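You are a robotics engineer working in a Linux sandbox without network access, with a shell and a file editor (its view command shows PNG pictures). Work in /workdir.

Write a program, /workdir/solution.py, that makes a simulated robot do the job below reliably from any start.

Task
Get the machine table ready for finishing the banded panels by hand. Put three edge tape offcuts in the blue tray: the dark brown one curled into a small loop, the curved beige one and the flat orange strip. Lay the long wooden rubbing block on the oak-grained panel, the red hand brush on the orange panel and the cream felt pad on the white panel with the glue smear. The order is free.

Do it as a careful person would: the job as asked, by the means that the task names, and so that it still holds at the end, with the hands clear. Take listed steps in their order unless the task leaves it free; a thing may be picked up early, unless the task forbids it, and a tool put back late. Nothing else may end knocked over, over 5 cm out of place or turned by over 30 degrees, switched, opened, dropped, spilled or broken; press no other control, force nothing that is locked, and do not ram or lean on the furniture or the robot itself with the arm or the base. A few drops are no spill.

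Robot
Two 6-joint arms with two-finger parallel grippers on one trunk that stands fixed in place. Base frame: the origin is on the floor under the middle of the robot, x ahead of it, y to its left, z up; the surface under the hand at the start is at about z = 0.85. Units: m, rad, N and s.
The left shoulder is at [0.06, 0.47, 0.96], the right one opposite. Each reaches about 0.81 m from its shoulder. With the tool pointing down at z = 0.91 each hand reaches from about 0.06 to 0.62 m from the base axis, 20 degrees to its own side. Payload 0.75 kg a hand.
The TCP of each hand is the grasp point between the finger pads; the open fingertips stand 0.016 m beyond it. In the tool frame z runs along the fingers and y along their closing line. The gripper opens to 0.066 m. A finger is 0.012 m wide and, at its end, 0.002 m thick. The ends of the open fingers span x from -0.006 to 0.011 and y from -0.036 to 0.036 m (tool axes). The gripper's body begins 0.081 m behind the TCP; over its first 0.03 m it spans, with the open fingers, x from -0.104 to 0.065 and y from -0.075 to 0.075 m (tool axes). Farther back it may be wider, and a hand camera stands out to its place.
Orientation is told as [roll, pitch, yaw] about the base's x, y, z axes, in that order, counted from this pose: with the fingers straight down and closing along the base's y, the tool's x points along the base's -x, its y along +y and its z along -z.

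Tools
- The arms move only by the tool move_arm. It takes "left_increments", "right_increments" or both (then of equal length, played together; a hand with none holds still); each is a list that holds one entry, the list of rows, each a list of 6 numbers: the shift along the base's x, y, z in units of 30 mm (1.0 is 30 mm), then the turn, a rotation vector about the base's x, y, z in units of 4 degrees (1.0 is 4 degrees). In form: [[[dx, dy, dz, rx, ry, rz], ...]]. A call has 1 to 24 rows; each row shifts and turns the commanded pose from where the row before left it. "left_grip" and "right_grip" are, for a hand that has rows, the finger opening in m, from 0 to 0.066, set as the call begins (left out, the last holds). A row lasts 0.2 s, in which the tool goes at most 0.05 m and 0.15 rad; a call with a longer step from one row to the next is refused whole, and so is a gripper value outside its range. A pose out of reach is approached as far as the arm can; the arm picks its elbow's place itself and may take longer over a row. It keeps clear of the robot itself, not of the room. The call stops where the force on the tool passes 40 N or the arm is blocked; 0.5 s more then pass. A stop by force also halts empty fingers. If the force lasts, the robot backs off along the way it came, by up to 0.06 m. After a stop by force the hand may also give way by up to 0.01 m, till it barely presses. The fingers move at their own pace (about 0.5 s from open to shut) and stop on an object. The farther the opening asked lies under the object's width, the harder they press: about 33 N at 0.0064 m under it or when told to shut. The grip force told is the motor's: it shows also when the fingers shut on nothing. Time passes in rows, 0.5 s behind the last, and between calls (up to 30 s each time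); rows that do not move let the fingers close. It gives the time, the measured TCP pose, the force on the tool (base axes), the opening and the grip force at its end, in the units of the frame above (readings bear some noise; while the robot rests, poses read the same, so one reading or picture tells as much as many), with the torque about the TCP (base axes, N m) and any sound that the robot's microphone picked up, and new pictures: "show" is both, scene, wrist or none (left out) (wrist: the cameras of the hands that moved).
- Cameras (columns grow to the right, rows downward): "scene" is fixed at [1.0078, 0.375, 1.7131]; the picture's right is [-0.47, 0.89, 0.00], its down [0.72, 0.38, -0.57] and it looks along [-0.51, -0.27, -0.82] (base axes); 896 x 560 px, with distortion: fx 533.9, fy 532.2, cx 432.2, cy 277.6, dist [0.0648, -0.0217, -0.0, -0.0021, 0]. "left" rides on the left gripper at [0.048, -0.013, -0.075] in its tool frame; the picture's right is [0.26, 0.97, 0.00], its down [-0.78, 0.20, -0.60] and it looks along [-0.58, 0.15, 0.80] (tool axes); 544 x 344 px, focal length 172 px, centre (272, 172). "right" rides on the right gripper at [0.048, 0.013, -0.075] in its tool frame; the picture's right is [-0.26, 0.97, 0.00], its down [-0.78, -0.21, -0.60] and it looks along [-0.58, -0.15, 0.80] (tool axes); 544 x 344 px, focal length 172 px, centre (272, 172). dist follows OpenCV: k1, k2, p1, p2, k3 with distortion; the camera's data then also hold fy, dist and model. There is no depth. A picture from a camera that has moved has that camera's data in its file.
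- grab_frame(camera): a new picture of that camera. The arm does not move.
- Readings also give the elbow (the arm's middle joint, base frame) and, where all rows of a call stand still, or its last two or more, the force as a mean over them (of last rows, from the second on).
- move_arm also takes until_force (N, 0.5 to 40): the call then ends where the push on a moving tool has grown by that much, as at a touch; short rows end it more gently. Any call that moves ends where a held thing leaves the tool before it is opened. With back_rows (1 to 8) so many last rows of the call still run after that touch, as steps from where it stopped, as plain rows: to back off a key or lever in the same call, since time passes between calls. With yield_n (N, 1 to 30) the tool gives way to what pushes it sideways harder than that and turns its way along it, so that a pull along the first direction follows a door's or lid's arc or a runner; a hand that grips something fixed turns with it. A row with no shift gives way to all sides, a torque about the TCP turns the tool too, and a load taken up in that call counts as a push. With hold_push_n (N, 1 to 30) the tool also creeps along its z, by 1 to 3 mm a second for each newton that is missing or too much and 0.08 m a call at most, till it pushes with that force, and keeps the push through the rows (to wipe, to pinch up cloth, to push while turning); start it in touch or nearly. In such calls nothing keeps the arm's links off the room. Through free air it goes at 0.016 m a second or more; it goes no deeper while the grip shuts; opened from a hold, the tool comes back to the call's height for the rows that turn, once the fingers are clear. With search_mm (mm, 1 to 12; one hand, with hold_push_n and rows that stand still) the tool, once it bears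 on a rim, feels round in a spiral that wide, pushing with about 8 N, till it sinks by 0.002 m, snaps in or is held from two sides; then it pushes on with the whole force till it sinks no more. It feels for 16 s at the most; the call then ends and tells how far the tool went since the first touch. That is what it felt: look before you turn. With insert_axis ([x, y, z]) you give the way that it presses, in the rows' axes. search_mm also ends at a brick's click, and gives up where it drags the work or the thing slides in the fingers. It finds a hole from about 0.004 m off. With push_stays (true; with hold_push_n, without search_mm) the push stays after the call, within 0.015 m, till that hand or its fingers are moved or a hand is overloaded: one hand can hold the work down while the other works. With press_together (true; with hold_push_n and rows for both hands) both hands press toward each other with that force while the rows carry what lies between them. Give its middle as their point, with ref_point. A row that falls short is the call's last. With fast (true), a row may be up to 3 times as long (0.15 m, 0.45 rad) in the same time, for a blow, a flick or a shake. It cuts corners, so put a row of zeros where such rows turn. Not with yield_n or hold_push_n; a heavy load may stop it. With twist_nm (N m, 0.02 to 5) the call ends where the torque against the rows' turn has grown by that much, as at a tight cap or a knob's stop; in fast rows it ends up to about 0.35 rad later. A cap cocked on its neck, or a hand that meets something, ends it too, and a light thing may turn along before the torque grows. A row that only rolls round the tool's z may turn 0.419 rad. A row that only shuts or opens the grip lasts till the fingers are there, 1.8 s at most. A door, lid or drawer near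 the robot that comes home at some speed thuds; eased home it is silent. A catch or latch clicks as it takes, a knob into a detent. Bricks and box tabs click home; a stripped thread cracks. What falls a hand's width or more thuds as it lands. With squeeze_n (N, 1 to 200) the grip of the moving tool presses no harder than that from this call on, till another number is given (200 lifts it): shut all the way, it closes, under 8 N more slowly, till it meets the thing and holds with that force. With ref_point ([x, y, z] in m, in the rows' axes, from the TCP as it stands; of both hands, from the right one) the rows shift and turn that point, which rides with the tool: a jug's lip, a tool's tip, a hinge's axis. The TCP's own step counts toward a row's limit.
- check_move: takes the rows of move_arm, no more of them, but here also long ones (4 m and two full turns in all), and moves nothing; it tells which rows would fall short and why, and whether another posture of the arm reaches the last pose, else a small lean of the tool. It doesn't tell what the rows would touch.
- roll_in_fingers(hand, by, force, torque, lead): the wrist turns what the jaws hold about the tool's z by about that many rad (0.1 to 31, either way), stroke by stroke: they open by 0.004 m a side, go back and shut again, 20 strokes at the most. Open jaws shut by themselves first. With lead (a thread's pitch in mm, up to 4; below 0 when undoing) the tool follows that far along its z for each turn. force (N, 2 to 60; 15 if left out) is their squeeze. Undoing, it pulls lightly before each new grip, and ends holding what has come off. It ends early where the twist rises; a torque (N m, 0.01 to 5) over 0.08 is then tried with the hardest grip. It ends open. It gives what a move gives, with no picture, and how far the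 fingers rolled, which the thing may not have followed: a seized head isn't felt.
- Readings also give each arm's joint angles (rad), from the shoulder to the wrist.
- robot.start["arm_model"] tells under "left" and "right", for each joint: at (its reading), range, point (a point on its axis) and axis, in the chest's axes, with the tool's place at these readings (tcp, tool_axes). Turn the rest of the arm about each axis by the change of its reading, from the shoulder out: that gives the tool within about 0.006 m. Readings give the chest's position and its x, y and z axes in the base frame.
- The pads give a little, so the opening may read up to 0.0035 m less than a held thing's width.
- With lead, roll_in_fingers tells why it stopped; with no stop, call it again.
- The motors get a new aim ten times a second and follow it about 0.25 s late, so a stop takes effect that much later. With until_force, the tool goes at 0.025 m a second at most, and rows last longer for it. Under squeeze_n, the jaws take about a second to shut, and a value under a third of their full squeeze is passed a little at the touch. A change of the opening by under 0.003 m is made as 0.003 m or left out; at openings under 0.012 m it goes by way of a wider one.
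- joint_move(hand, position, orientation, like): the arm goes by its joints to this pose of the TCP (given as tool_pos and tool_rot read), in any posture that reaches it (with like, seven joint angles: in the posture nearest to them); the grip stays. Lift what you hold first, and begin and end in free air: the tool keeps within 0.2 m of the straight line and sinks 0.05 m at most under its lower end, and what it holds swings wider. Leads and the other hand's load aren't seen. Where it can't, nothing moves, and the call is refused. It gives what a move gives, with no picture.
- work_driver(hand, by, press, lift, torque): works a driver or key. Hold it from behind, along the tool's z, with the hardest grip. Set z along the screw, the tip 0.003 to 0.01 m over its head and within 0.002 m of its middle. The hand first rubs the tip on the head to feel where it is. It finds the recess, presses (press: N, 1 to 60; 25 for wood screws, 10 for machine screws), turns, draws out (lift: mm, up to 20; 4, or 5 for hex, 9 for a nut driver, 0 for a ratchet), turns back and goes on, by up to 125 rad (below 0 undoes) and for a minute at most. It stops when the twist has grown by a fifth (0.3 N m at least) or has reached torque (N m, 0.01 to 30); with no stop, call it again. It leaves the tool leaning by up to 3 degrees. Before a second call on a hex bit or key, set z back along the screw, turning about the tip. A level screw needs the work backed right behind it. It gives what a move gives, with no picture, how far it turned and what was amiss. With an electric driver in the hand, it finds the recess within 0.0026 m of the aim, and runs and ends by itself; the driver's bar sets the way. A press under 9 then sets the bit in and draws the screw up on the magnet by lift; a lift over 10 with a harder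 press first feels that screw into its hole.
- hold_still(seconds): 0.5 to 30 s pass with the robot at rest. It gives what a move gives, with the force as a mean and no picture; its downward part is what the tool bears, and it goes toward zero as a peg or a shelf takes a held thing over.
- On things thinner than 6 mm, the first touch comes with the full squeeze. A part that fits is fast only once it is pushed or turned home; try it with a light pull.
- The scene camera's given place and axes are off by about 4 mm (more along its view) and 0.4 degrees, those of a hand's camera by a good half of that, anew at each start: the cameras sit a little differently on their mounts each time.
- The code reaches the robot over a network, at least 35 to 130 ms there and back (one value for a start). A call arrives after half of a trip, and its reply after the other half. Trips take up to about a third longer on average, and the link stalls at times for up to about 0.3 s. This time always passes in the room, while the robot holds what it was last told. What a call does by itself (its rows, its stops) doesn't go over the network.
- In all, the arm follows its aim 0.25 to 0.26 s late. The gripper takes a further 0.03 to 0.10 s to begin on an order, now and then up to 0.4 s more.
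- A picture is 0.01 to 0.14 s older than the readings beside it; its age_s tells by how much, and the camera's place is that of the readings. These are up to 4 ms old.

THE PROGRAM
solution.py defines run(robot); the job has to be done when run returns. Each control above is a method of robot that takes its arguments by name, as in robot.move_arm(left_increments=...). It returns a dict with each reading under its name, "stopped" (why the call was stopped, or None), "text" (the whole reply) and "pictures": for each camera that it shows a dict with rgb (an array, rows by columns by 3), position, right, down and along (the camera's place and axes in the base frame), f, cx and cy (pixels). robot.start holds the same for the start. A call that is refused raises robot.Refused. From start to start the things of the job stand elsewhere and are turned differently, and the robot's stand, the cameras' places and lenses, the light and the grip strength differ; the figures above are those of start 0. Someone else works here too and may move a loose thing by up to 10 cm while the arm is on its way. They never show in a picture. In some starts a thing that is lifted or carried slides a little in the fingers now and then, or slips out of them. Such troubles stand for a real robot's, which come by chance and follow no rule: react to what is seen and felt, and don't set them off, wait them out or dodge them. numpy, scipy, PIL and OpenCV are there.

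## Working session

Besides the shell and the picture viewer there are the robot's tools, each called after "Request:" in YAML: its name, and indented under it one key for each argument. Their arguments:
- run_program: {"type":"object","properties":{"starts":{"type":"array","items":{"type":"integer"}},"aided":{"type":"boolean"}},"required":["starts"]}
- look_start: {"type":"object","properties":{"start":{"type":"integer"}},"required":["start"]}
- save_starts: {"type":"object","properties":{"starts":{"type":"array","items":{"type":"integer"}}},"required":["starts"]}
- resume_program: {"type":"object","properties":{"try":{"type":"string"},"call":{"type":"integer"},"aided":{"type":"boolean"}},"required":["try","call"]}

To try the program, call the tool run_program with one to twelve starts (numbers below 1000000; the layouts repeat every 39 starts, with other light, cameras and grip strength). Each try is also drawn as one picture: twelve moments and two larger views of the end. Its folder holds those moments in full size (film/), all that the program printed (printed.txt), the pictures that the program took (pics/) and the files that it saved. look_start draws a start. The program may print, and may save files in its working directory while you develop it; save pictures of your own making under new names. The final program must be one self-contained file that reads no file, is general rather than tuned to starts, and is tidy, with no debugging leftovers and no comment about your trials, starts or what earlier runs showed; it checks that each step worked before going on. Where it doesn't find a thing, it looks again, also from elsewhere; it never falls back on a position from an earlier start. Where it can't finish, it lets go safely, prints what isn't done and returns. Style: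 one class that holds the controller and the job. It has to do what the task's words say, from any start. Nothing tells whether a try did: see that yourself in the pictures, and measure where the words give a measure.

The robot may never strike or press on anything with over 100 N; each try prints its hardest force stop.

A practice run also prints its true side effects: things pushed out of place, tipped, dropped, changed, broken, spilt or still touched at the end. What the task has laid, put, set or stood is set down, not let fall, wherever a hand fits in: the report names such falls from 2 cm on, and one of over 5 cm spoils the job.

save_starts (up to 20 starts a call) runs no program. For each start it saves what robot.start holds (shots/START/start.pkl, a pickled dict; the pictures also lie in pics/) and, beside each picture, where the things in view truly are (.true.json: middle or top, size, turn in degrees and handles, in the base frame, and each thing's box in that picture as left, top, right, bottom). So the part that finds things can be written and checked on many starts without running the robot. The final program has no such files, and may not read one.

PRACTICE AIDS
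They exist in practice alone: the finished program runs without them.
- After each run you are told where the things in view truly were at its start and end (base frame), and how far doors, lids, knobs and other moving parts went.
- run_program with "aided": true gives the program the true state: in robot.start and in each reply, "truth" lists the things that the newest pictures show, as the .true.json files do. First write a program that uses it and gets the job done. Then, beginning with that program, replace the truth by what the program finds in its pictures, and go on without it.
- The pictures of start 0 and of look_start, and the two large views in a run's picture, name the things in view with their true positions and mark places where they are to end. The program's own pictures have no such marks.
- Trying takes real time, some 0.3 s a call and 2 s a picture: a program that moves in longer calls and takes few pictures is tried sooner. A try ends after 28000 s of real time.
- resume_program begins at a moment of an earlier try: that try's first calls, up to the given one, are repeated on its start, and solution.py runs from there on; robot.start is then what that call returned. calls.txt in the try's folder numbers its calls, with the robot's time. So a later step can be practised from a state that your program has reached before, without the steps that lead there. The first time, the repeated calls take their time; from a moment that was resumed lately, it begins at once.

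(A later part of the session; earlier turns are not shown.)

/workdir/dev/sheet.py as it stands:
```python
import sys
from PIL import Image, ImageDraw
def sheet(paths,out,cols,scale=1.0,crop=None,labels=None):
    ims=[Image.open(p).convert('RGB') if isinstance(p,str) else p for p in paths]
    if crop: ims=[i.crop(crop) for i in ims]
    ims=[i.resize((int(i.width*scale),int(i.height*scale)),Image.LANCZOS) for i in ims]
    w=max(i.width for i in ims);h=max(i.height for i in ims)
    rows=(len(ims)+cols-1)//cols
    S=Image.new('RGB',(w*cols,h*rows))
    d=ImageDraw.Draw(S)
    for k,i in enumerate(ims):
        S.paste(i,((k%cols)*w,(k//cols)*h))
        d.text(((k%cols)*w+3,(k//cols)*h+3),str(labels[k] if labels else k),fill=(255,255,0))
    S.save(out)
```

```bash
cd /workdir; head -230 runs/012_start0/log.txt | cut -c1-230
```

```text
SURVEY
  #0 c6 scene edge 0.2210 0.5 tra:.98/1.0 ora:.92/1.0 oak:.95/1.0 whi:.98/1.0 bru:.97/1.0 blo:.89/1.0
  #1 c7 l t19 z1.073 err[-7.0 -0.6 -2.6][3.1 -0.2 -1.5] d7.5 tra:.89/.2<9> ora:.91/.9 oak:.88/.2 bru:.96/.8<8> loo:.93/1.0 cur:.98/1.0
  #2 c8 r t20 z1.080 err[-1.0 -9.1 5.0][2.6 -2.2 -0.5] d10.4 tra:.96/.7 oak:.99/.8 whi:1.00/.7<9> blo:.92/.6<10> pad:.76/.8<9> str:1.00/1.0 loo:.96/1.0 cur:.95/1.0
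  #3 c9 scene edge 0.2250 0.2 tra:.99/1.0 ora:.93/1.0 oak:.92/1.0 whi:.98/1.0 bru:.97/1.0 blo:.88/1.0 pad:.85/.9 str:1.00/1.0 loo:.86/1.0 cur:.96/1.0
PLAN brush c9 cost 1.1 (0.6) left at [25.4 -0.0] tilt 25 open 0.06 
  #4 c13 l t30 z0.975 err[0.4 4.7 -2.2][3.9 -2.2 -2.4] d3.5 bru:.95/.7
    settle x4 miss[-0.2 -1.6 2.6][-0.2 0.2 -0.1] F[-1.6, 1.9, -9.1]
  #5 c18 l t34 z0.960 err[0.8 5.0 -2.4][3.9 -1.5 -2.5] d0.5 bru:.96/.8
    settle x4 miss[1.7 -1.1 1.0][-0.3 -0.3 0.3] F[-10.3, 7.2, -4.0]
    closed 0.0357 33.2
  #6 c25 l t42 z0.936 err[0.8 5.0 -2.4][3.9 -1.5 -2.5] d0.0 dgrip[-0.0 -0.8 2.8][1.0 -2.7 0.1] w0.0357 bru:.89/.7
      load true tilt 2 z [0.875, 0.955] | mine tilt 3 z 0.868 0.955
LAY brush c 25
    force [-25.9, 11.4, -6.4] c 26
    force [30.3, -16.8, 0.7] c 27
    force [28.1, -15.1, 0.4] c 28
  #7 c28 l t49 z0.945 err[0.3 1.1 0.7][2.8 -1.8 -1.8] d5.0 dgrip[0.9 0.1 -0.6][-0.1 0.9 0.0] w0.0357 ora:1.00/.3 bru:.95/.7
      load true tilt 2 z [0.873, 0.961] | mine tilt 2 z 0.881 0.953
    force [29.1, -16.6, 0.2] c 29
    force [22.1, -11.9, -2.1] c 31
    settle x4 miss[0.0 -2.3 4.3][0.1 -0.4 -0.5] F[-8.0, 5.0, -11.0]
  #8 c33 l t53 z0.950 err[0.7 0.8 1.2][2.8 -1.4 -1.9] d0.7 dgrip[-0.6 -0.0 -0.1][0.0 -0.0 0.0] w0.0357 ora:.99/.2 bru:.96/.7
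      load true tilt 1 z [0.884, 0.963] | mine tilt 0 z 0.888 0.963
    force [16.7, -10.6, 12.2] c 34
    force [-23.6, 13.1, -4.5] c 35
    settle x4 miss[1.5 1.2 3.8][0.1 -0.7 0.1] F[12.7, -9.4, 12.7]
    force [-28.2, 15.0, -12.8] c 39
    force [-28.6, 15.4, -12.6] c 40
  #9 c40 l t61 z1.047 err[-2.1 1.7 0.7][2.9 -1.4 -0.8] d3.0 ora:.89/.5 bru:.96/.7
    find loop near  False 
  #10 c41 scene edge 0.2250 0.2 tra:.83/1.0 ora:.88/1.0 oak:.94/1.0 whi:.98/1.0 bru:.93/1.0 blo:.89/1.0 pad:.82/.9 str:1.00/1.0 loo:.24/1.0 cur:.72/1.0
PLAN block c41 cost 1.5 (0.8) right at [43.9 0.0] tilt 15 open 0.058 
  #11 c46 r t77 z0.973 err[0.1 -1.8 1.1][3.5 1.3 0.3] d5.4 oak:1.00/.6 whi:.94/.7 blo:.99/1.0<8> pad:.76/.7 str:.96/1.0 cur:.96/.1
    settle x4 miss[1.5 2.2 0.4][0.4 -0.1 -0.1] F[-7.1, -7.5, 0.2]
  #12 c51 r t82 z0.913 err[2.0 -2.5 -1.1][3.5 1.1 0.3] d2.9 oak:1.00/.5 whi:.90/.6 blo:.98/1.0<11> pad:.80/.6<9> str:.91/1.0
    settle x4 miss[1.4 1.8 1.0][-0.0 -0.4 -0.0] F[-5.0, -10.1, -0.1]
    closed 0.0313 33.3
  #13 c58 r t90 z0.907 err[2.7 -3.8 -0.6][3.6 1.2 0.3] d1.5 dgrip[1.0 -0.0 -0.0][0.3 0.5 0.5] w0.0313 whi:.85/.4 blo:.86/.9<12> pad:.87/.3<11>
      load true tilt 0 z [0.88, 0.913] | mine tilt 1 z 0.880 0.913
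LAY block c 58
    force [-24.1, -12.4, -5.5] c 59
    force [24.4, 12.2, 0.2] c 60
  #14 c61 r t96 z0.936 err[3.6 1.0 2.6][3.4 -1.6 -0.0] d5.8 dgrip[-0.0 0.0 -0.1][0.3 0.4 0.2] w0.0313 tra:.70/.2 oak:1.00/.3 blo:.77/.9
      load true tilt 2 z [0.909, 0.944] | mine tilt 2 z 0.909 0.944
    force [-22.6, -12.8, -4.9] c 63
    force [-22.7, -12.5, -3.8] c 65
    settle x4 miss[0.1 0.7 1.4][-0.4 0.1 0.3] F[-22.7, -12.5, -3.8]
    force [-23.0, -11.6, -4.2] c 66
  #15 c66 r t101 z0.909 err[3.7 1.0 2.1][2.9 -1.4 -0.6] d0.5 dgrip[-0.0 -0.0 -0.0][-0.1 0.2 0.1] w0.0313 tra:.77/.2 oak:.98/.3 blo:.72/.9
      load true tilt 1 z [0.882, 0.916] | mine tilt 1 z 0.881 0.916
    force [21.5, 11.6, 4.0] c 67
    settle x1 miss[-0.1 -1.0 0.6][0.5 0.1 -0.5] F[21.5, 11.6, 4.0]
  #16 c70 r t106 z0.968 err[3.6 1.1 3.0][3.0 -1.5 -0.4] d0.9 tra:.79/.2 ora:.96/.3 oak:.99/.5 bru:.90/.2 blo:.61/.9
    find block near  False 
  #17 c71 scene edge 0.2250 0.2 tra:.97/1.0 ora:.92/1.0 oak:.94/1.0 whi:.69/1.0 bru:.97/1.0 blo:.53/1.0 pad:.85/.9 str:1.00/1.0 loo:.85/1.0 cur:.95/1.0
PLAN pad c71 cost 0.6 (0.3) right at [3.3 0.0] tilt -0 open 0.066 
  #18 c74 r t112 z0.973 err[-2.5 2.7 1.3][3.4 0.5 -0.5] d6.5 tra:.97/.9 ora:1.00/.2 oak:1.00/.2 bru:1.00/.3 blo:.63/.3 pad:.94/1.0 str:1.00/1.0 loo:.99/1.0 cur:.94/1.0
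    settle x4 miss[1.3 1.6 2.9][0.2 -0.5 0.2] F[0.5, -0.3, -8.3]
  #19 c79 r t118 z0.910 err[-3.5 0.8 1.2][3.3 0.1 -1.0] d2.2 tra:.97/.5 ora:.99/.1 bru:.99/.2 pad:.97/1.0 str:1.00/1.0 loo:.99/1.0 cur:.98/.9
    settle x4 miss[3.0 4.2 4.0][0.8 -0.8 0.1] F[1.6, 0.4, -7.1]
RECOVER c 83 None
SURVEY
    find block near  False 
  #20 c88 scene edge 0.2250 0.2 tra:.99/1.0 ora:.92/1.0 oak:.94/1.0 whi:.99/1.0 bru:.97/1.0 blo:.56/1.0 pad:.89/.9 str:1.00/1.0 loo:.84/1.0 cur:.95/1.0
  #21 c89 l t132 z1.068 err[-4.3 3.5 0.5][3.5 -0.1 -1.5] d2.8 tra:.93/.3 ora:.88/.8 oak:.92/.2 bru:.99/1.0 pad:.65/.3 loo:.95/1.0 cur:.97/1.0
  #22 c90 r t133 z1.075 err[1.6 -1.9 4.6][2.6 -2.1 -0.6] d6.7 tra:.96/.5 ora:.90/.1 oak:.99/.6 whi:1.00/.7 blo:.66/1.0 pad:.64/1.0 str:.97/1.0 loo:.76/.4 cur:.98/1.0
    find block near  False 
  #23 c91 scene edge 0.2250 0.2 tra:.99/1.0 ora:.92/1.0 oak:.95/1.0 whi:.99/1.0 bru:.97/1.0 blo:.55/1.0 pad:.89/.9 str:1.00/1.0 loo:.87/1.0 cur:.94/1.0
PLAN pad c91 cost 0.7 (0.3) right at [2.6 0.0] tilt 5 open 0.066 
  #24 c94 r t141 z0.974 err[-2.1 2.9 2.4][3.4 0.3 -0.9] d6.4 tra:.97/.9 ora:.99/.2 oak:1.00/.1 bru:.99/.3 blo:.66/.3 pad:.96/1.0 str:1.00/1.0 loo:.96/1.0 cur:.94/1.0
    settle x4 miss[1.1 2.1 4.4][0.3 -0.1 -0.3] F[1.3, 0.4, -9.5]
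  #25 c99 r t146 z0.912 err[-2.7 2.5 2.1][3.3 0.1 -1.4] d0.8 tra:.91/.6 ora:.96/.1 bru:.99/.4 pad:.94/1.0 str:1.00/1.0 loo:.98/1.0 cur:.92/1.0
    settle x4 miss[1.1 1.1 1.7][-0.2 -0.5 -0.0] F[-8.6, -10.8, -2.9]
  #26 c104 r t150 z0.910 err[-2.7 2.4 1.8][3.3 0.1 -1.4] d0.3 tra:.88/.6 bru:.99/.4 pad:.95/1.0 str:1.00/.9 loo:1.00/1.0 cur:.94/1.0
    settle x4 miss[2.9 1.7 0.4][0.6 -0.2 -0.2] F[-2.9, -1.6, -3.4]
    closed 0.0508 2.4
  #27 c111 r t158 z0.904 err[-3.1 1.2 2.8][3.2 0.1 -1.6] d1.6 dgrip[-1.1 0.6 6.7][1.2 -2.0 0.0] w0.0505 tra:.98/.3 bru:.99/.2 pad:.78/.8 str:1.00/.9 loo:.99/1.0
      load true tilt 1 z [0.879, 0.905] | mine tilt 2 z 0.872 0.900
LAY pad c 111
  #28 c114 r t165 z0.948 err[1.1 0.2 1.1][2.2 -2.2 -1.1] d4.7 dgrip[1.2 1.1 -2.9][-0.6 8.2 0.1] w0.0505 oak:.94/.4 whi:.98/.3 blo:.65/.8 pad:.76/.8
      load true tilt 2 z [0.922, 0.95] | mine tilt 9 z 0.912 0.950
    settle x1 miss[-0.3 0.7 0.9][-0.2 -0.2 0.3] F[-12.7, -4.1, -1.9]
  #29 c116 r t167 z0.909 err[1.6 0.9 -0.8][2.5 -1.9 -1.1] d2.0 dgrip[0.1 0.2 -0.1][-0.5 0.1 -0.0] w0.0508 oak:1.00/.5 whi:.99/.4 blo:.68/1.0 pad:.55/.8
      load true tilt 7 z [0.88, 0.917] | mine tilt 1 z 0.881 0.906
    settle x4 miss[4.3 1.2 1.2][0.1 -0.8 0.1] F[-5.6, -1.3, -3.2]
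    find pad near  False 
  #30 c123 r t176 z0.969 err[1.3 0.9 -0.3][2.7 -1.8 -0.8] d0.5 ora:.98/.2 oak:.99/.6 whi:.98/.5 blo:.67/1.0 pad:.34/1.0 str:.95/.2
RECOVER c 123 None
SURVEY
    find block near  False 
    find pad near  False 
  #31 c126 scene edge 0.2260 0.2 tra:.99/1.0 ora:.92/1.0 oak:.93/1.0 whi:.99/1.0 bru:.97/1.0 blo:.55/1.0 pad:.52/1.0 str:1.00/1.0 loo:.85/1.0 cur:.93/1.0
  #32 c127 l t182 z1.068 err[-4.1 4.1 1.4][3.6 -0.0 -1.5] d1.1 tra:.97/.3 ora:.87/.8 oak:.93/.2 bru:.98/1.0 loo:.95/1.0 cur:.98/1.0
    find pad near  False 
  #33 c128 r t183 z1.077 err[2.3 -1.4 4.1][2.6 -2.2 -0.6] d5.1 tra:.95/.5 ora:.91/.2 oak:.99/.7 whi:.99/.8 blo:.65/1.0 pad:.22/1.0 str:1.00/.9 loo:.87/.4 cur:.98/1.0
    find block near  False 
    find pad near  False 
  #34 c129 scene edge 0.2260 0.2 tra:1.00/1.0 ora:.92/1.0 oak:.96/1.0 whi:.99/1.0 bru:.97/1.0 blo:.55/1.0 pad:.52/1.0 str:1.00/1.0 loo:.85/1.0 cur:.95/1.0
PLAN strip c129 cost 1.1 (0.1) right at [-19.3 0.0] tilt -0 open 0.04 [('[409.5 -191.0]', -180), ('[239.8 -189.0]', -180)]
    force [-18.0, -11.6, -5.8] c 130
    force [20.8, 13.7, 3.3] c 131
    force [19.8, 14.0, 2.5] c 132
  #35 c132 r t193 z0.966 err[0.2 2.2 0.7][3.3 -0.5 -0.2] d5.4 tra:.52/.2 oak:1.00/.4 whi:.98/.6 blo:.49/.2 str:1.00/1.0
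    settle x4 miss[4.2 2.1 1.4][0.2 -1.0 -0.1] F[-8.7, -5.4, -2.8]
  #36 c137 r t198 z0.884 err[0.0 2.4 0.4][3.1 -0.6 -0.5] d0.4 oak:.98/.3 whi:.98/.2 str:1.00/1.0
    force [18.0, 12.8, -2.2] c 140
    settle x4 miss[1.6 1.7 6.4][0.1 -0.3 0.1] F[-8.4, -6.2, -5.1]
  #37 c142 r t202 z0.890 err[-0.1 2.8 0.3][3.1 -0.6 -0.7] d0.5 oak:.97/.3 whi:.97/.2 str:1.00/1.0
    settle x3 miss[0.6 0.1 0.9][0.2 0.1 -0.3] F[-11.2, -7.0, 0.8]
    closed 0.022 5.5
  #38 c149 r t211 z0.865 err[-0.6 2.6 -0.2][2.7 -0.7 -0.9] d0.7 dgrip[5.6 0.0 -0.2][-0.0 2.0 0.2] w0.022 blo:.54/.3 str:1.00/.7
      load true tilt 1 z [0.85, 0.851] | mine tilt 1 z 0.849 0.851
  #39 c151 r t216 z0.864 err[-1.6 2.2 -0.9][2.8 -0.0 -1.1] d1.3 dgrip[18.4 0.0 0.3][-0.1 -0.9 -0.1] w0.022 oak:.96/.3 blo:.55/.2 str:1.00/.6
      load true tilt 0 z [0.85, 0.851] | mine tilt 1 z 0.848 0.850
  #40 c153 r t219 z0.864 err[-1.8 2.2 -0.8][3.0 0.3 -1.3] d0.2 dgrip[-0.7 0.1 -0.9][0.2 0.1 -0.1] w0.022 oak:1.00/.3 blo:.55/.2 str:.98/.6
      load true tilt 0 z [0.849, 0.851] | mine tilt 1 z 0.849 0.850
  #41 c157 r t223 z0.912 err[-2.8 2.5 -0.1][3.0 0.6 -1.0] d1.3 oak:1.00/.4 blo:.69/.5 str:1.00/1.0
    find block near  False 
    find pad near  False 
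  #42 c158 scene edge 0.2260 0.2 tra:.99/1.0 ora:.92/1.0 oak:.94/1.0 whi:.98/1.0 bru:.97/1.0 blo:.55/1.0 pad:.53/1.0 str:.89/1.0 loo:.83/1.0 cur:.96/1.0
PLAN strip c158 cost 0.2 (0.0) right at [23.7 0.0] tilt -0 open 0.04 
  #43 c161 r t228 z0.979 err[-3.9 3.1 -0.0][3.2 0.8 -0.7] d1.2 oak:1.00/.4 whi:.99/.2 blo:.70/.7 str:1.00/1.0 cur:.97/.9
    settle x4 miss[1.6 2.0 3.9][0.2 -0.3 0.0] F[-4.7, -10.5, -1.4]
    find block near  False 
  #44 c166 r t234 z0.887 err[-3.5 2.8 -0.5][3.0 0.5 -1.1] d0.6 oak:1.00/.4 whi:1.00/.2 blo:.54/.6 str:1.00/1.0
    settle x4 miss[1.5 2.2 3.0][0.2 -0.3 0.2] F[-0.6, -6.5, -5.1]
    find block near  False 
  #45 c171 r t238 z0.887 err[-3.7 3.1 0.1][3.0 0.6 -1.2] d0.7 oak:1.00/.4 whi:.99/.2 blo:.51/.6 str:1.00/1.0
    settle x4 miss[0.8 1.7 0.7][-0.0 -0.1 0.1] F[-4.7, -10.4, 0.1]
    closed 0.0217 9.2
  #46 c178 r t246 z0.891 err[-3.7 3.0 -1.0][2.9 0.5 -1.2] d1.0 dgrip[0.2 -0.6 -1.4][-0.2 15.9 0.6] w0.0217 oak:1.00/.3 blo:.59/.3 str:.98/.5
      load true tilt 18 z [0.866, 0.883] | mine tilt 16 z 0.867 0.887
LAY strip c 178
  #47 c181 r t251 z0.932 err[-3.3 3.8 1.0][3.0 0.7 0.2] d2.2 dgrip[-0.3 -0.1 -1.0][0.2 2.0 -0.2] w0.0217 tra:.76/.5 blo:.78/.3 pad:.47/.1 str:1.00/.4
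      load true tilt 4 z [0.916, 0.926] | mine tilt 2 z 0.922 0.926
    settle x4 miss[1.0 0.1 -2.0][0.1 -0.1 0.2] F[-1.3, 1.0, -7.7]
  #48 c186 r t256 z0.876 err[-5.0 5.7 1.2][2.5 1.1 0.2] d2.5 dgrip[-0.6 -0.1 -0.3][0.0 0.1 -0.1] w0.0217 tra:.62/.4 blo:.80/.3 str:.79/.4
      load true tilt 2 z [0.859, 0.87] | mine tilt 0 z 0.868 0.869
    settle x1 miss[-0.2 1.2 11.4][0.7 -0.7 0.1] F[4.8, 12.7, 15.5]
RECOVER c 187 None
    find block near  False 
    find pad near  False 
  #49 c190 scene edge 0.2260 0.2 tra:.87/1.0 ora:.92/1.0 oak:.91/1.0 whi:.97/1.0 bru:.97/1.0 blo:.53/1.0 pad:.55/1.0 str:.79/.4 loo:.82/1.0 cur:.84/1.0
  #50 c191 r t260 z0.876 err[-5.6 6.8 1.4][2.3 1.4 -0.3] d1.2 dgrip[-0.0 0.0 0.1][-0.0 -0.4 0.1] w0.0217 tra:.63/.5 blo:.78/.3 str:.76/.4
      load true tilt 1 z [0.859, 0.87] | mine tilt 1 z 0.868 0.870
LAY strip c 191
  #51 c194 r t264 z0.920 err[-4.6 4.0 0.4][3.0 0.9 0.3] d3.1 dgrip[0.0 -0.0 -0.4][0.4 1.3 -0.1] w0.0217 tra:.74/.4 blo:.83/.4 str:1.00/.4
      load true tilt 2 z [0.904, 0.915] | mine tilt 1 z 0.912 0.914
    settle x4 miss[1.4 -5.1 -2.7][-0.8 0.1 -0.4] F[2.3, 2.4, 4.3]
  #52 c199 r t269 z0.874 err[-5.5 5.8 0.7][3.1 1.3 0.1] d2.1 dgrip[7.9 0.5 -3.9][0.3 6.0 1.2] w0.0217 tra:.63/.4 blo:.82/.3 str:.86/.5
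      load true tilt 1 z [0.857, 0.868] | mine tilt 6 z 0.863 0.872
    force [6.4, 6.4, 25.7] c 201
    settle x2 miss[4.9 3.2 16.2][1.3 -1.6 0.5] F[6.4, 6.4, 25.7]
RECOVER c 201 None
    find block near  False 
    find pad near  False 
  #53 c204 scene edge 0.2260 0.2 tra:.90/1.0 ora:.92/1.0 oak:.93/1.0 whi:.98/1.0 bru:.97/1.0 blo:.56/1.0 pad:.54/1.0 str:.86/.5 loo:.87/1.0 cur:.71/1.0
    find tray near  False 
  #54 c205 r t274 z0.879 err[-8.3 9.2 3.5][4.2 2.0 0.2] d5.2 dgrip[9.4 1.3 -2.9][-0.4 4.6 2.0] w0.0217 tra:.50/.6 blo:.99/.2 str:.87/.6<10>
      load true tilt 7 z [0.858, 0.875] | mine tilt 4 z 0.873 0.879
LAY strip c 205
    force [-12.2, -18.9, -2.7] c 206
  #55 c208 r t278 z0.937 err[-5.5 8.2 7.5][4.1 1.8 -0.1] d5.0 dgrip[-0.0 0.1 1.8][0.0 -1.1 0.3] w0.0217 tra:.81/.5 blo:.84/.5 str:.81/.6<10>
      load true tilt 4 z [0.913, 0.924] | mine tilt 13 z 0.917 0.935
    settle x4 miss[-0.4 0.8 -1.5][-0.2 -0.2 0.6] F[0.5, -1.4, -4.4]
    find tray near  False 
  #56 c213 r t282 z0.887 err[-6.7 8.4 4.8][4.9 1.6 -0.0] d3.0 dgrip[-0.3 -0.1 0.0][-0.1 -0.4 0.1] w0.0217 tra:.49/.7 blo:.82/.4 str:.84/.6<9>
      load true tilt 5 z [0.866, 0.876] | mine tilt 14 z 0.867 0.885
    settle x3 miss[0.7 -0.0 1.1][0.5 0.3 -0.4] F[6.8, 11.8, 10.3]
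RECOVER c 217 stopped in row 2 (right hand): the force on the tool passed its limit at 40 N (the readings are from after the stop); the commanded pose is now the measured one
    force [15.0, 24.9, 3.6] c 220
SURVEY
    find block near  False 
    find pad near  False 
  #57 c223 scene edge 0.2260 0.2 tra:.98/1.0 ora:.92/1.0 oak:.94/1.0 whi:.99/1.0 bru:.97/1.0 blo:.55/1.0 pad:.53/1.0 str:.85/.8 loo:.84/1.0 cur:.96/1.0
  #58 c224 l t299 z1.069 err[-3.9 4.8 1.8][3.7 -0.0 -1.6] d0.8 tra:.96/.3 ora:.88/.8 oak:.93/.2 bru:.98/1.0 loo:.96/1.0 cur:.97/1.0
    find pad near  False 
  #59 c225 r t300 z1.076 err[0.6 0.1 5.1][2.4 -2.1 -0.7] d11.0 tra:.98/.5 oak:.99/.6 whi:1.00/.7 blo:.66/1.0 pad:.20/1.0 str:.90/.4 loo:.74/.2 cur:.97/.9
    find block near  False 
    find pad near  False 
  #60 c226 scene edge 0.2260 0.2 tra:.99/1.0 ora:.92/1.0 oak:.93/1.0 whi:.99/1.0 bru:.97/1.0 blo:.56/1.0 pad:.52/1.0 str:.99/.8 loo:.85/1.0 cur:.96/1.0
PLAN strip c226 cost 20.3 (0.2) right at [-16.4 0.0] tilt 20 open 0.04 [('[378.9 -57.4]', -180), ('[239.4 -99.0]', -180)]
PLAN curve c226 cost 1.3 (0.4) right at [1.9 12.2] tilt 10 open 0.022 
    force [9.2, 21.8, 2.7] c 229
    force [9.9, 21.9, 2.1] c 230
  #61 c230 r t312 z0.972 err[-6.9 1.4 5.9][4.0 1.2 -0.3] d7.6 tra:.94/.4 loo:.23/.2 cur:.86/1.0
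    settle x4 miss[3.1 0.7 2.6][-0.1 -0.2 -0.2] F[-8.4, -18.2, -2.4]
  #62 c235 r t318 z0.905 err[-7.9 2.2 3.7][3.5 0.8 -0.6] d2.6 tra:.87/.3 loo:.95/.4 cur:.91/1.0
    settle x4 miss[-1.6 1.3 1.3][0.3 -0.1 -0.1] F[-3.3, -10.2, -5.2]
  #63 c240 r t322 z0.907 err[-8.4 1.5 3.9][3.3 0.3 -0.6] d0.9 tra:.89/.3 loo:.95/.3 cur:.93/1.0
    settle x4 miss[0.5 3.4 0.4][0.6 -0.7 0.2] F[-2.3, -6.6, -2.5]
    closed 0.0019 33.0
  #64 c247 r t330 z0.900 err[-8.6 1.6 3.4][3.3 -0.1 -0.5] d0.6 dgrip[-1.5 -1.6 -1.8][0.8 -1.6 -7.1] w0.0015 tra:.91/.3 cur:.96/.4
      load true tilt 1 z [0.878, 0.901] | mine tilt 3 z 0.879 0.904
LAY curve c 247
    force [-20.2, -19.6, -4.9] c 248
    force [20.5, 20.9, 3.0] c 249
    force [16.7, 15.4, 0.4] c 250
  #65 c250 r t335 z0.932 err[-0.9 4.5 3.7][3.5 -0.2 -0.7] d8.2 dgrip[0.8 -0.8 0.6][0.5 0.3 -1.5] w0.0015 tra:1.00/.2 oak:.94/.2 blo:.80/.3 str:1.00/.8 loo:.84/.2 cur:.94/.4
      load true tilt 1 z [0.909, 0.932] | mine tilt 0 z 0.911 0.933
    force [17.4, 17.1, 0.0] c 251
    force [-15.8, -18.6, -2.3] c 252
    force [-16.6, -18.1, -1.9] c 254
    settle x4 miss[1.2 1.9 3.9][0.0 -0.3 0.1] F[-16.6, -18.1, -1.9]
    force [-16.2, -18.4, -1.9] c 255
  #66 c255 r t340 z0.894 err[-0.6 4.9 3.3][3.6 -0.2 -1.0] d0.7 dgrip[-0.0 -0.5 -1.9][-0.3 0.2 0.1] w0.0015 tra:.99/.2 str:1.00/.7 loo:.93/.2 cur:.84/.4
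      load true tilt 1 z [0.871, 0.895] | mine tilt 0 z 0.874 0.897
    settle x1 miss[-0.8 -0.0 4.3][0.6 -0.4 0.2] F[10.2, 12.2, 15.1]
    find curve near  False 
  #67 c259 r t345 z0.938 err[-1.0 4.9 4.0][3.4 -0.2 -0.7] d0.8 tra:1.00/.3 oak:.98/.2 blo:.76/.3 str:.98/.9 cur:.51/.9
    find block near  False 
    find pad near  False 
    find curve near  False 
  #68 c260 scene edge 0.2260 0.2 tra:.86/1.0 ora:.92/1.0 oak:.93/1.0 whi:.97/1.0 bru:.97/1.0 blo:.56/1.0 pad:.54/1.0 str:.70/.8 loo:.86/1.0 cur:.35/.8
PLAN strip c260 cost 32.1 (7.2) right at [-17.1 0.0] tilt 15 open 0.04 [('[378.3 -75.8]', -180), ('[239.2 -54.0]', -180)]
PLAN loop c260 cost 1.0 (0.3) left at [5.8 -24.7] tilt -20 open 0.022 
    find loop near  False 
  #69 c266 l t364 z0.967 err[-0.5 2.4 -3.3][1.9 -1.9 -2.3] d6.6 tra:.96/.3 str:.81/.7 loo:.36/.9 cur:.68/.4
RECOVER c 266 None
SURVEY
    find block near  False 
    find pad near  False 
  #70 c269 scene edge 0.2260 0.2 tra:.99/1.0 ora:.92/1.0 oak:.95/1.0 whi:.99/1.0 bru:.97/1.0 blo:.56/1.0 pad:.51/1.0 str:.75/.8 loo:.86/1.0 cur:.66/.8
  #71 c270 l t370 z1.078 err[-2.0 6.0 -1.4][3.5 -0.3 -1.6] d4.3 tra:.94/.4 ora:.87/.7 oak:.93/.1 bru:.99/1.0 loo:.96/1.0
    find pad near  False 
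  #72 c271 r t371 z1.070 err[0.6 1.9 4.2][2.1 -2.5 -0.7] d3.4 tra:.99/.4 oak:.99/.6 whi:.98/.8 blo:.65/1.0 pad:.27/1.0 str:.54/.2 loo:.29/.1
    find block near  False 
    find pad near  False 
  #73 c272 scene edge 0.2260 0.2 tra:.99/1.0 ora:.92/1.0 oak:.93/1.0 whi:.99/1.0 bru:.97/1.0 blo:.54/1.0 pad:.55/1.0 str:.80/.8 loo:.84/1.0 cur:.69/.8
```

View /workdir/runs/012_start0/film.png

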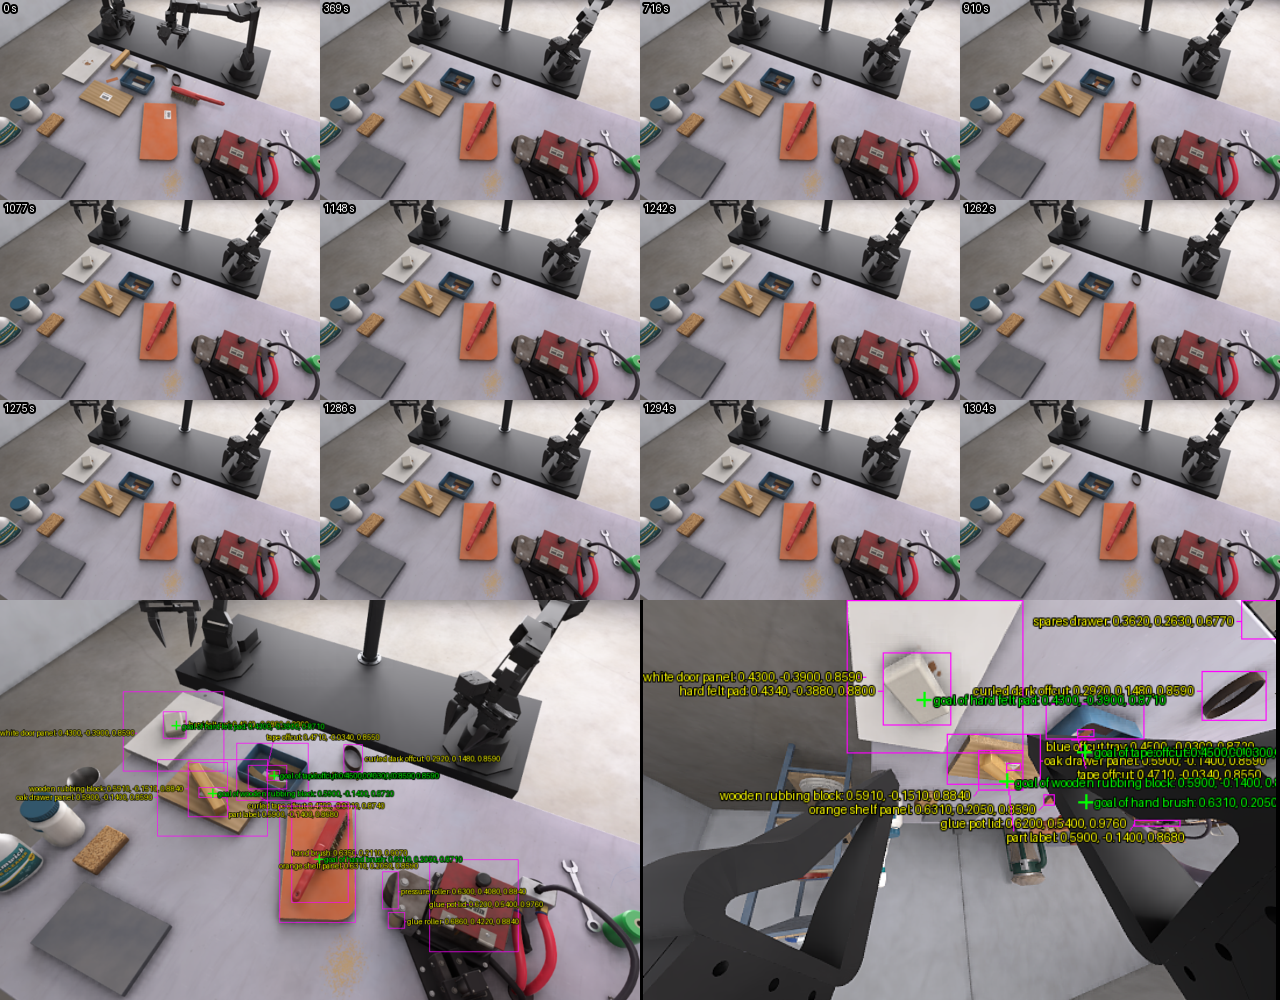

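```bash
cd /workdir; sed -n 230,330p runs/012_start0/log.txt | cut -c1-210 | grep -v "find block\|find pad"; cd dev; python3 -c "
from sheet import sheet
r='/workdir/runs/012_start0/'
n=[28,29,30,47,48,52,54,56,66,67,69,33]
sheet([r+f'fit{k:03d}.jpg' for k in n],'/workdir/view/a.png',3,1.0,labels=n)"
```

```text
  #73 c272 scene edge 0.2260 0.2 tra:.99/1.0 ora:.92/1.0 oak:.93/1.0 whi:.99/1.0 bru:.97/1.0 blo:.54/1.0 pad:.55/1.0 str:.80/.8 loo:.84/1.0 cur:.69/.8
PLAN strip c272 cost 28.7 (6.8) right at [-17.1 0.0] tilt 15 open 0.04 [('[378.5 -30.8]', -180), ('[239.0 6.0]', -180)]
PLAN loop c272 cost 0.8 (0.2) left at [5.3 24.7] tilt -15 open 0.022 
    find loop near  False 
  #74 c275 l t382 z0.972 err[0.6 4.3 -2.9][1.7 -1.5 -2.6] d3.4 tra:1.00/.2 str:.84/.6 loo:.20/.8 cur:.72/.2
RECOVER c 275 None
SURVEY
    find curve near  False 
  #75 c278 scene edge 0.2260 0.2 tra:.99/1.0 ora:.92/1.0 oak:.95/1.0 whi:.99/1.0 bru:.97/1.0 blo:.54/1.0 pad:.52/1.0 str:.79/.8 loo:.85/1.0 cur:.56/.8
  #76 c279 l t388 z1.077 err[-1.7 6.9 -1.5][3.4 -0.4 -1.6] d3.7 tra:.92/.4 ora:.87/.7 oak:.92/.1 bru:.99/1.0 str:.50/.1 loo:.95/1.0
  #77 c280 r t389 z1.069 err[0.8 1.6 4.1][2.1 -2.5 -0.7] d0.4 tra:1.00/.4 oak:.99/.6 whi:.97/.8 blo:.66/1.0 pad:.23/1.0 str:.68/.1 loo:.42/.1
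    find curve near  False 
  #78 c281 scene edge 0.2260 0.2 tra:.99/1.0 ora:.92/1.0 oak:.96/1.0 whi:.99/1.0 bru:.97/1.0 blo:.54/1.0 pad:.52/1.0 str:.78/.8 loo:.85/1.0 cur:.56/.8
PLAN strip c281 cost 28.6 (7.2) right at [-17.1 0.0] tilt 15 open 0.04 [('[378.6 -30.8]', -180), ('[239.0 6.0]', -180)]
PLAN loop c281 cost 0.8 (0.2) left at [5.3 24.7] tilt -15 open 0.022 
    find loop near  False 
  #79 c284 l t400 z0.973 err[0.6 5.0 -2.8][1.5 -1.4 -2.4] d3.3 tra:.98/.2 str:.84/.6 loo:.14/.8 cur:.75/.3
RECOVER c 284 None
SURVEY
    find curve near  False 
  #80 c287 scene edge 0.2270 0.2 tra:.99/1.0 ora:.92/1.0 oak:.93/1.0 whi:.99/1.0 bru:.97/1.0 blo:.56/1.0 pad:.52/1.0 str:.76/.8 loo:.85/1.0 cur:.51/.8
  #81 c288 l t406 z1.078 err[-1.0 7.5 -1.4][3.4 -0.4 -1.8] d3.3 tra:.96/.4 ora:.87/.7 bru:.99/1.0 loo:.96/1.0
  #82 c289 r t407 z1.068 err[1.3 1.3 3.9][2.2 -2.5 -0.7] d0.5 tra:.97/.4 oak:.99/.6 whi:.97/.8 blo:.65/1.0 pad:.25/1.0 str:.51/.2 loo:.39/.1
    find curve near  False 
  #83 c290 scene edge 0.2270 0.2 tra:.99/1.0 ora:.92/1.0 oak:.95/1.0 whi:.99/1.0 bru:.97/1.0 blo:.56/1.0 pad:.52/1.0 str:.77/.8 loo:.85/1.0 cur:.58/.8
PLAN strip c290 cost 31.8 (7.2) right at [-17.1 0.0] tilt 15 open 0.04 [('[379.2 -8.2]', -180), ('[240.1 -24.0]', -180)]
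PLAN loop c290 cost 0.7 (0.3) left at [5.8 24.7] tilt -20 open 0.022 
    find loop near  False 
  #84 c293 l t418 z0.972 err[1.2 5.4 -2.4][1.7 -1.3 -2.7] d3.2 tra:.98/.2 str:.88/.6 loo:.18/.8 cur:.76/.1
RECOVER c 293 None
SURVEY
    find curve near  False 
  #85 c296 scene edge 0.2270 0.2 tra:.99/1.0 ora:.92/1.0 oak:.93/1.0 whi:.99/1.0 bru:.97/1.0 blo:.55/1.0 pad:.50/1.0 str:.78/.8 loo:.86/1.0 cur:.56/.8
  #86 c297 l t424 z1.077 err[-0.6 7.3 -1.5][3.4 -0.4 -1.6] d2.8 tra:.97/.4 ora:.88/.7 oak:.90/.1 bru:1.00/1.0 str:.63/.1 loo:.96/1.0
  #87 c298 r t425 z1.068 err[1.5 1.4 3.8][2.2 -2.5 -0.7] d0.3 tra:.98/.4 oak:.99/.6 whi:.97/.8 blo:.66/1.0 pad:.24/1.0 str:.48/.2
    find curve near  False 
  #88 c299 scene edge 0.2270 0.2 tra:.99/1.0 ora:.92/1.0 oak:.94/1.0 whi:.99/1.0 bru:.97/1.0 blo:.55/1.0 pad:.28/1.0 str:.76/.8 loo:.85/1.0 cur:.50/.8
PLAN pad c299 cost 17.6 (1.5) left at [-3.3 0.0] tilt 45 open 0.066 
PLAN strip c299 cost 33.9 (7.1) right at [-18.6 0.0] tilt 5 open 0.04 [('[378.4 -7.9]', -180), ('[240.1 -24.0]', -180)]
PLAN loop c299 cost 0.8 (0.3) left at [5.8 24.7] tilt -20 open 0.022 
    find loop near  False 
  #89 c302 l t436 z0.973 err[1.1 5.4 -2.3][1.7 -1.3 -2.6] d2.6 tra:1.00/.2 str:.87/.6 loo:.16/.7 cur:.69/.2
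RECOVER c 302 None
SURVEY
    find curve near  False 
  #90 c305 scene edge 0.2270 0.2 tra:.98/1.0 ora:.92/1.0 oak:.93/1.0 whi:.99/1.0 bru:.97/1.0 blo:.55/1.0 pad:.29/1.0 str:.75/.8 loo:.86/1.0 cur:.47/.8
    find curve   False 
  #91 c306 l t445 z1.078 err[-0.9 7.8 -1.5][3.4 -0.3 -1.7] d3.1 tra:.93/.4 ora:.87/.7 oak:.92/.1 bru:.99/1.0 pad:.70/.7<837> loo:.95/1.0
  #92 c307 r t446 z1.068 err[1.5 1.4 3.7][2.2 -2.5 -0.6] d0.2 tra:.96/.4 ora:.92/.1 oak:.99/.6 whi:.97/.8 blo:.64/1.0 str:.54/.2
    find curve   False 
    find curve   False 
    find curve  thorough False 
    find curve  thorough False 
    find curve  thorough False 
    force [-16.9, -17.4, -6.7] c 308
    find curve near  False 
  #93 c310 r t463 z1.007 err[-0.3 5.1 4.5][3.2 -0.3 -0.6] d4.1 tra:.97/.5 ora:.98/.5 oak:.99/.4 bru:.99/.8 blo:.71/.8 pad:.10/.4<837> str:.99/.3 loo:.97/.4 cur:.41/.7
    find curve  thorough True [437.1 736.1 -5.0][0.0 0.0 -12.7] 0.64
  #94 c311 scene edge 0.2270 0.2 tra:.99/1.0 ora:.92/1.0 oak:.95/1.0 whi:.98/1.0 bru:.97/1.0 blo:.55/1.0 pad:.25/1.0 str:.76/.8 loo:.84/1.0
PLAN pad c311 cost 17.6 (1.5) left at [-3.3 0.0] tilt 45 open 0.066 
PLAN strip c311 cost 21.1 (0.7) right at [-11.4 0.0] tilt -10 open 0.04 [('[379.2 -11.7]', -180), ('[240.2 -39.0]', -180)]
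PLAN curve none
PLAN loop c311 cost 0.6 (0.3) left at [0.4 24.7] tilt 20 open 0.022 
    find loop near  False 
  #95 c317 l t485 z0.980 err[2.9 3.2 2.7][1.6 -2.4 -2.9] d7.3 tra:.80/.4 pad:.42/.8<837> loo:.54/.8 cur:.29/1.0
    settle x4 miss[-0.5 -0.3 -0.6][-0.0 -0.2 -0.4] F[8.2, -15.1, -2.5]
    find loop near  False 
  #96 c322 l t491 z0.900 err[4.8 3.2 2.9][1.9 -0.8 -4.4] d1.9 tra:.80/.1 pad:.46/.6<837> loo:.55/.9 cur:.15/1.0
    settle x4 miss[1.9 -2.0 1.7][-0.7 0.0 0.2] F[-1.8, 1.2, -9.1]
    closed 0.0043 32.2
  #97 c329 l t498 z0.900 err[3.8 3.0 -0.6][-0.0 -0.3 -3.6] d3.6 dgrip[0.0 0.0 0.0][0.0 0.0 0.0] w0.0043 tra:.77/.2 loo:.38/.6
      load true tilt 2 z [0.88, 0.899] | mine tilt 3 z 0.874 0.896
    settle x4 miss[0.7 -1.7 3.2][-0.1 -0.4 -0.3] F[-2.3, 6.3, -6.7]
RECOVER c 335 None
SURVEY
  #98 c341 scene edge 0.2260 0.2 tra:.99/1.0 ora:.92/1.0 oak:.95/1.0 whi:.99/1.0 bru:.97/1.0 blo:.55/1.0 pad:.28/1.0 str:.76/.8 loo:.85/1.0
```

View /workdir/view/a.png

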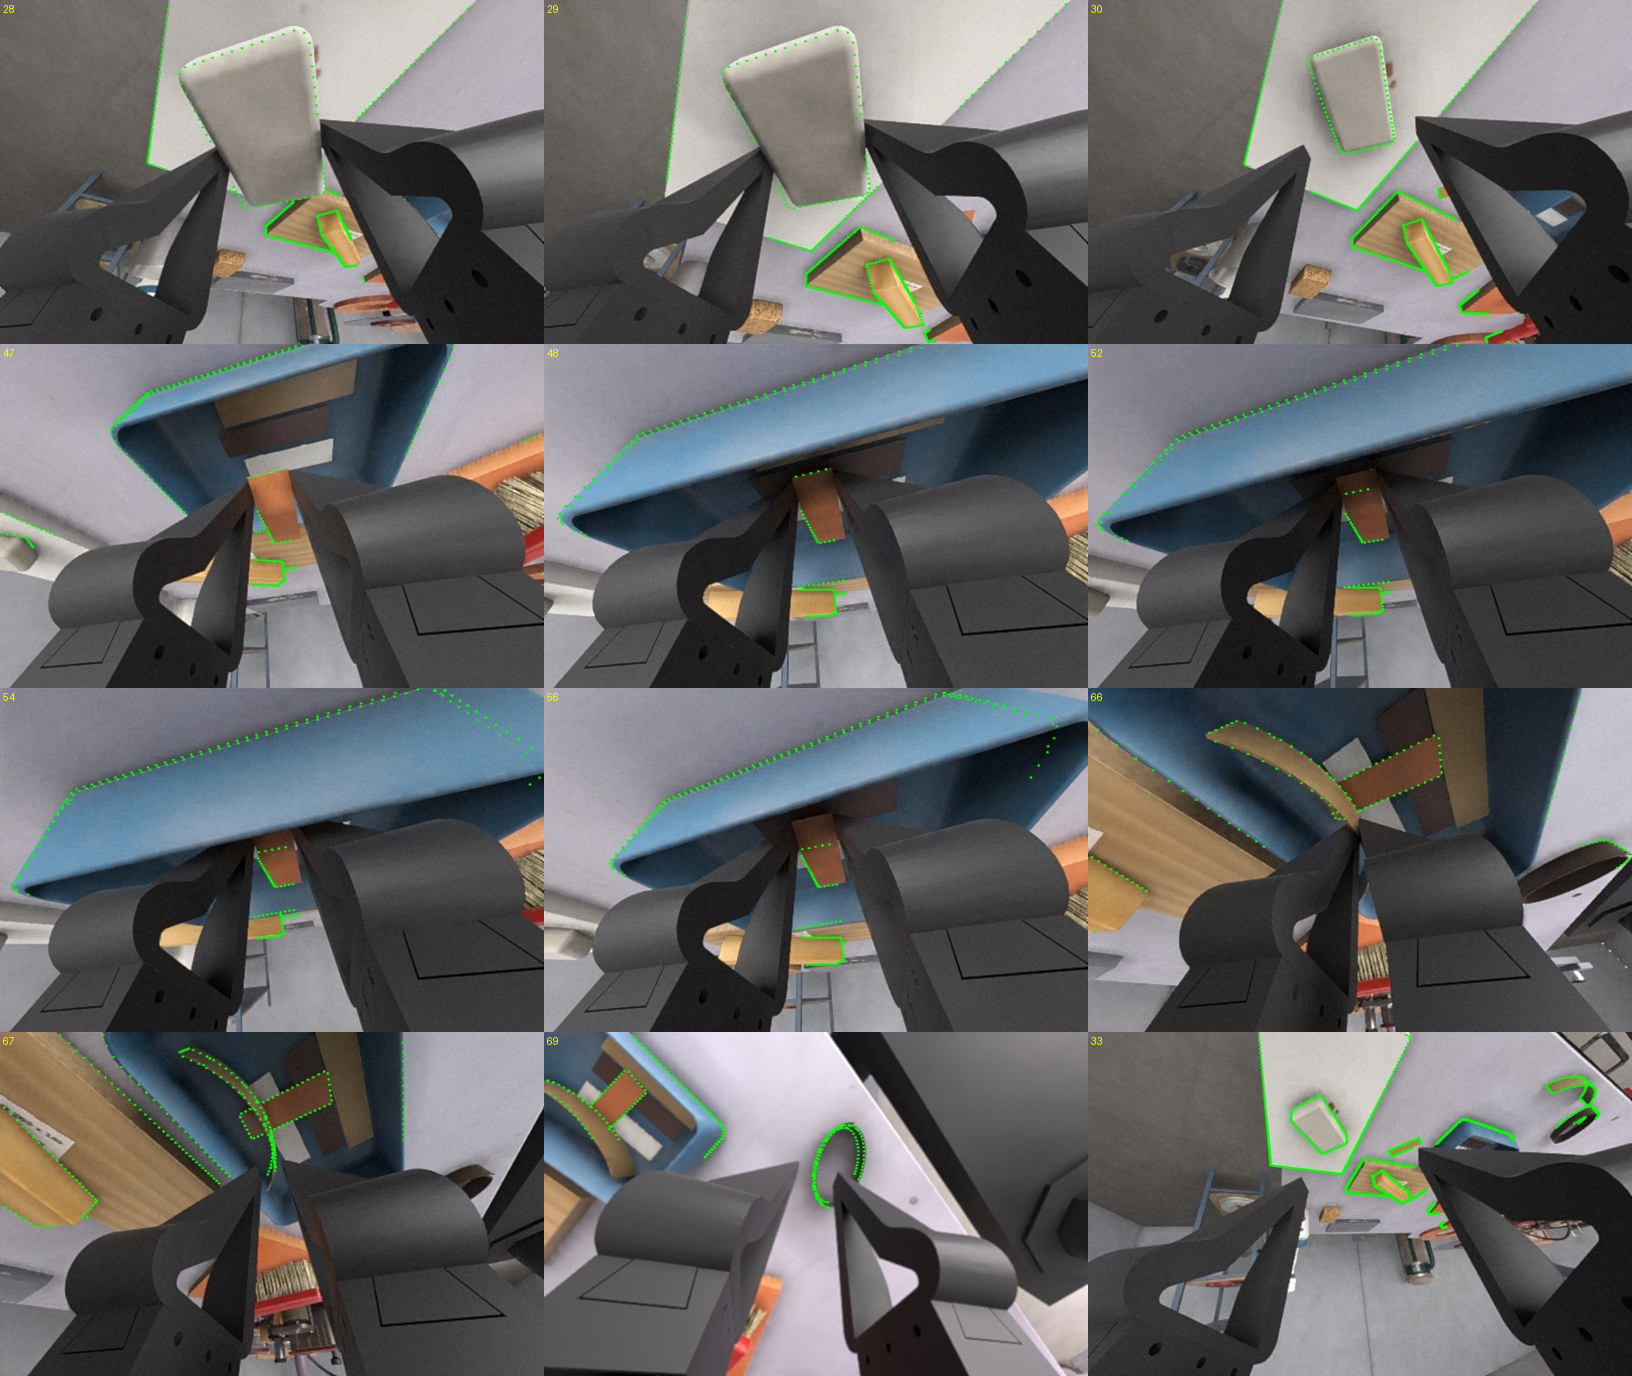

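```bash
cd /workdir; tail -2 runs/012_start0/log.txt | cut -c1-200; grep -n "closed\|loo:.*dgrip\|dgrip.*loo:" runs/012_start0/log.txt | cut -c1-200 | tail -14; cd dev; python3 -c "
from sheet import sheet
import pickle
from PIL import Image
r='/workdir/runs/012_start0/'
ims=[];n=[69,74,95,96,97,64]
for k in n:
    h,s,rep=pickle.load(open(r+f'look{k:03d}.pkl','rb'))
    ims.append(Image.fromarray(rep['pictures'][h]['rgb']).crop((130,20,430,240)))
    ims.append(Image.open(r+f'fit{k:03d}.jpg').crop((130,20,430,240)))
sheet(ims,'/workdir/view/a.png',4,1.4,labels=[k for k in n for _ in (0,1)])"
```

```text
  #271 c772 r t1304 z1.082 err[-7.1 5.8 4.5][2.5 -2.1 -1.5] d0.6 tra:.96/.5 oak:1.00/.6 whi:1.00/.7 blo:.65/1.0 loo:.93/.6<9> cur:.34/1.0
real time 2064
322:    closed 0.0043 32.2
323:  #97 c329 l t498 z0.900 err[3.8 3.0 -0.6][-0.0 -0.3 -3.6] d3.6 dgrip[0.0 0.0 0.0][0.0 0.0 0.0] w0.0043 tra:.77/.2 loo:.38/.6
353:    closed 0.0043 32.5
354:  #105 c364 l t552 z0.904 err[4.8 3.6 4.9][1.3 -1.5 -3.9] d2.2 dgrip[0.0 0.0 0.0][0.0 0.0 0.0] w0.0043 loo:.38/.6
381:    closed 0.0043 33.0
382:  #112 c393 l t599 z0.904 err[4.2 3.0 3.6][1.8 -1.9 -3.7] d1.6 dgrip[0.0 0.0 0.0][0.0 0.0 0.0] w0.0043 loo:.37/.6
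412:    closed 0.0043 32.7
413:  #120 c423 l t648 z0.904 err[4.8 5.8 4.9][2.3 -1.7 -4.2] d3.6 dgrip[0.0 0.0 0.0][0.0 0.0 0.0] w0.0043 tra:.12/.1 loo:.37/.6<8>
443:    closed 0.0043 33.2
444:  #128 c452 l t695 z0.905 err[4.1 5.4 7.1][3.0 -1.4 -4.0] d2.9 dgrip[0.0 0.0 0.0][0.0 0.0 0.0] w0.0043 tra:.66/.2 loo:.39/.6
471:    closed 0.0043 32.8
472:  #135 c480 l t741 z0.902 err[6.4 6.6 3.6][1.4 -1.6 -4.0] d2.5 dgrip[0.0 0.0 0.0][0.0 0.0 0.0] w0.0043 tra:.71/.2 loo:.38/.6
499:    closed 0.0043 33.1
500:  #142 c508 l t788 z0.903 err[4.2 7.3 2.5][1.0 -1.7 -3.9] d3.3 dgrip[0.0 0.0 0.0][0.0 0.0 0.0] w0.0043 tra:.70/.2 loo:.40/.6
```

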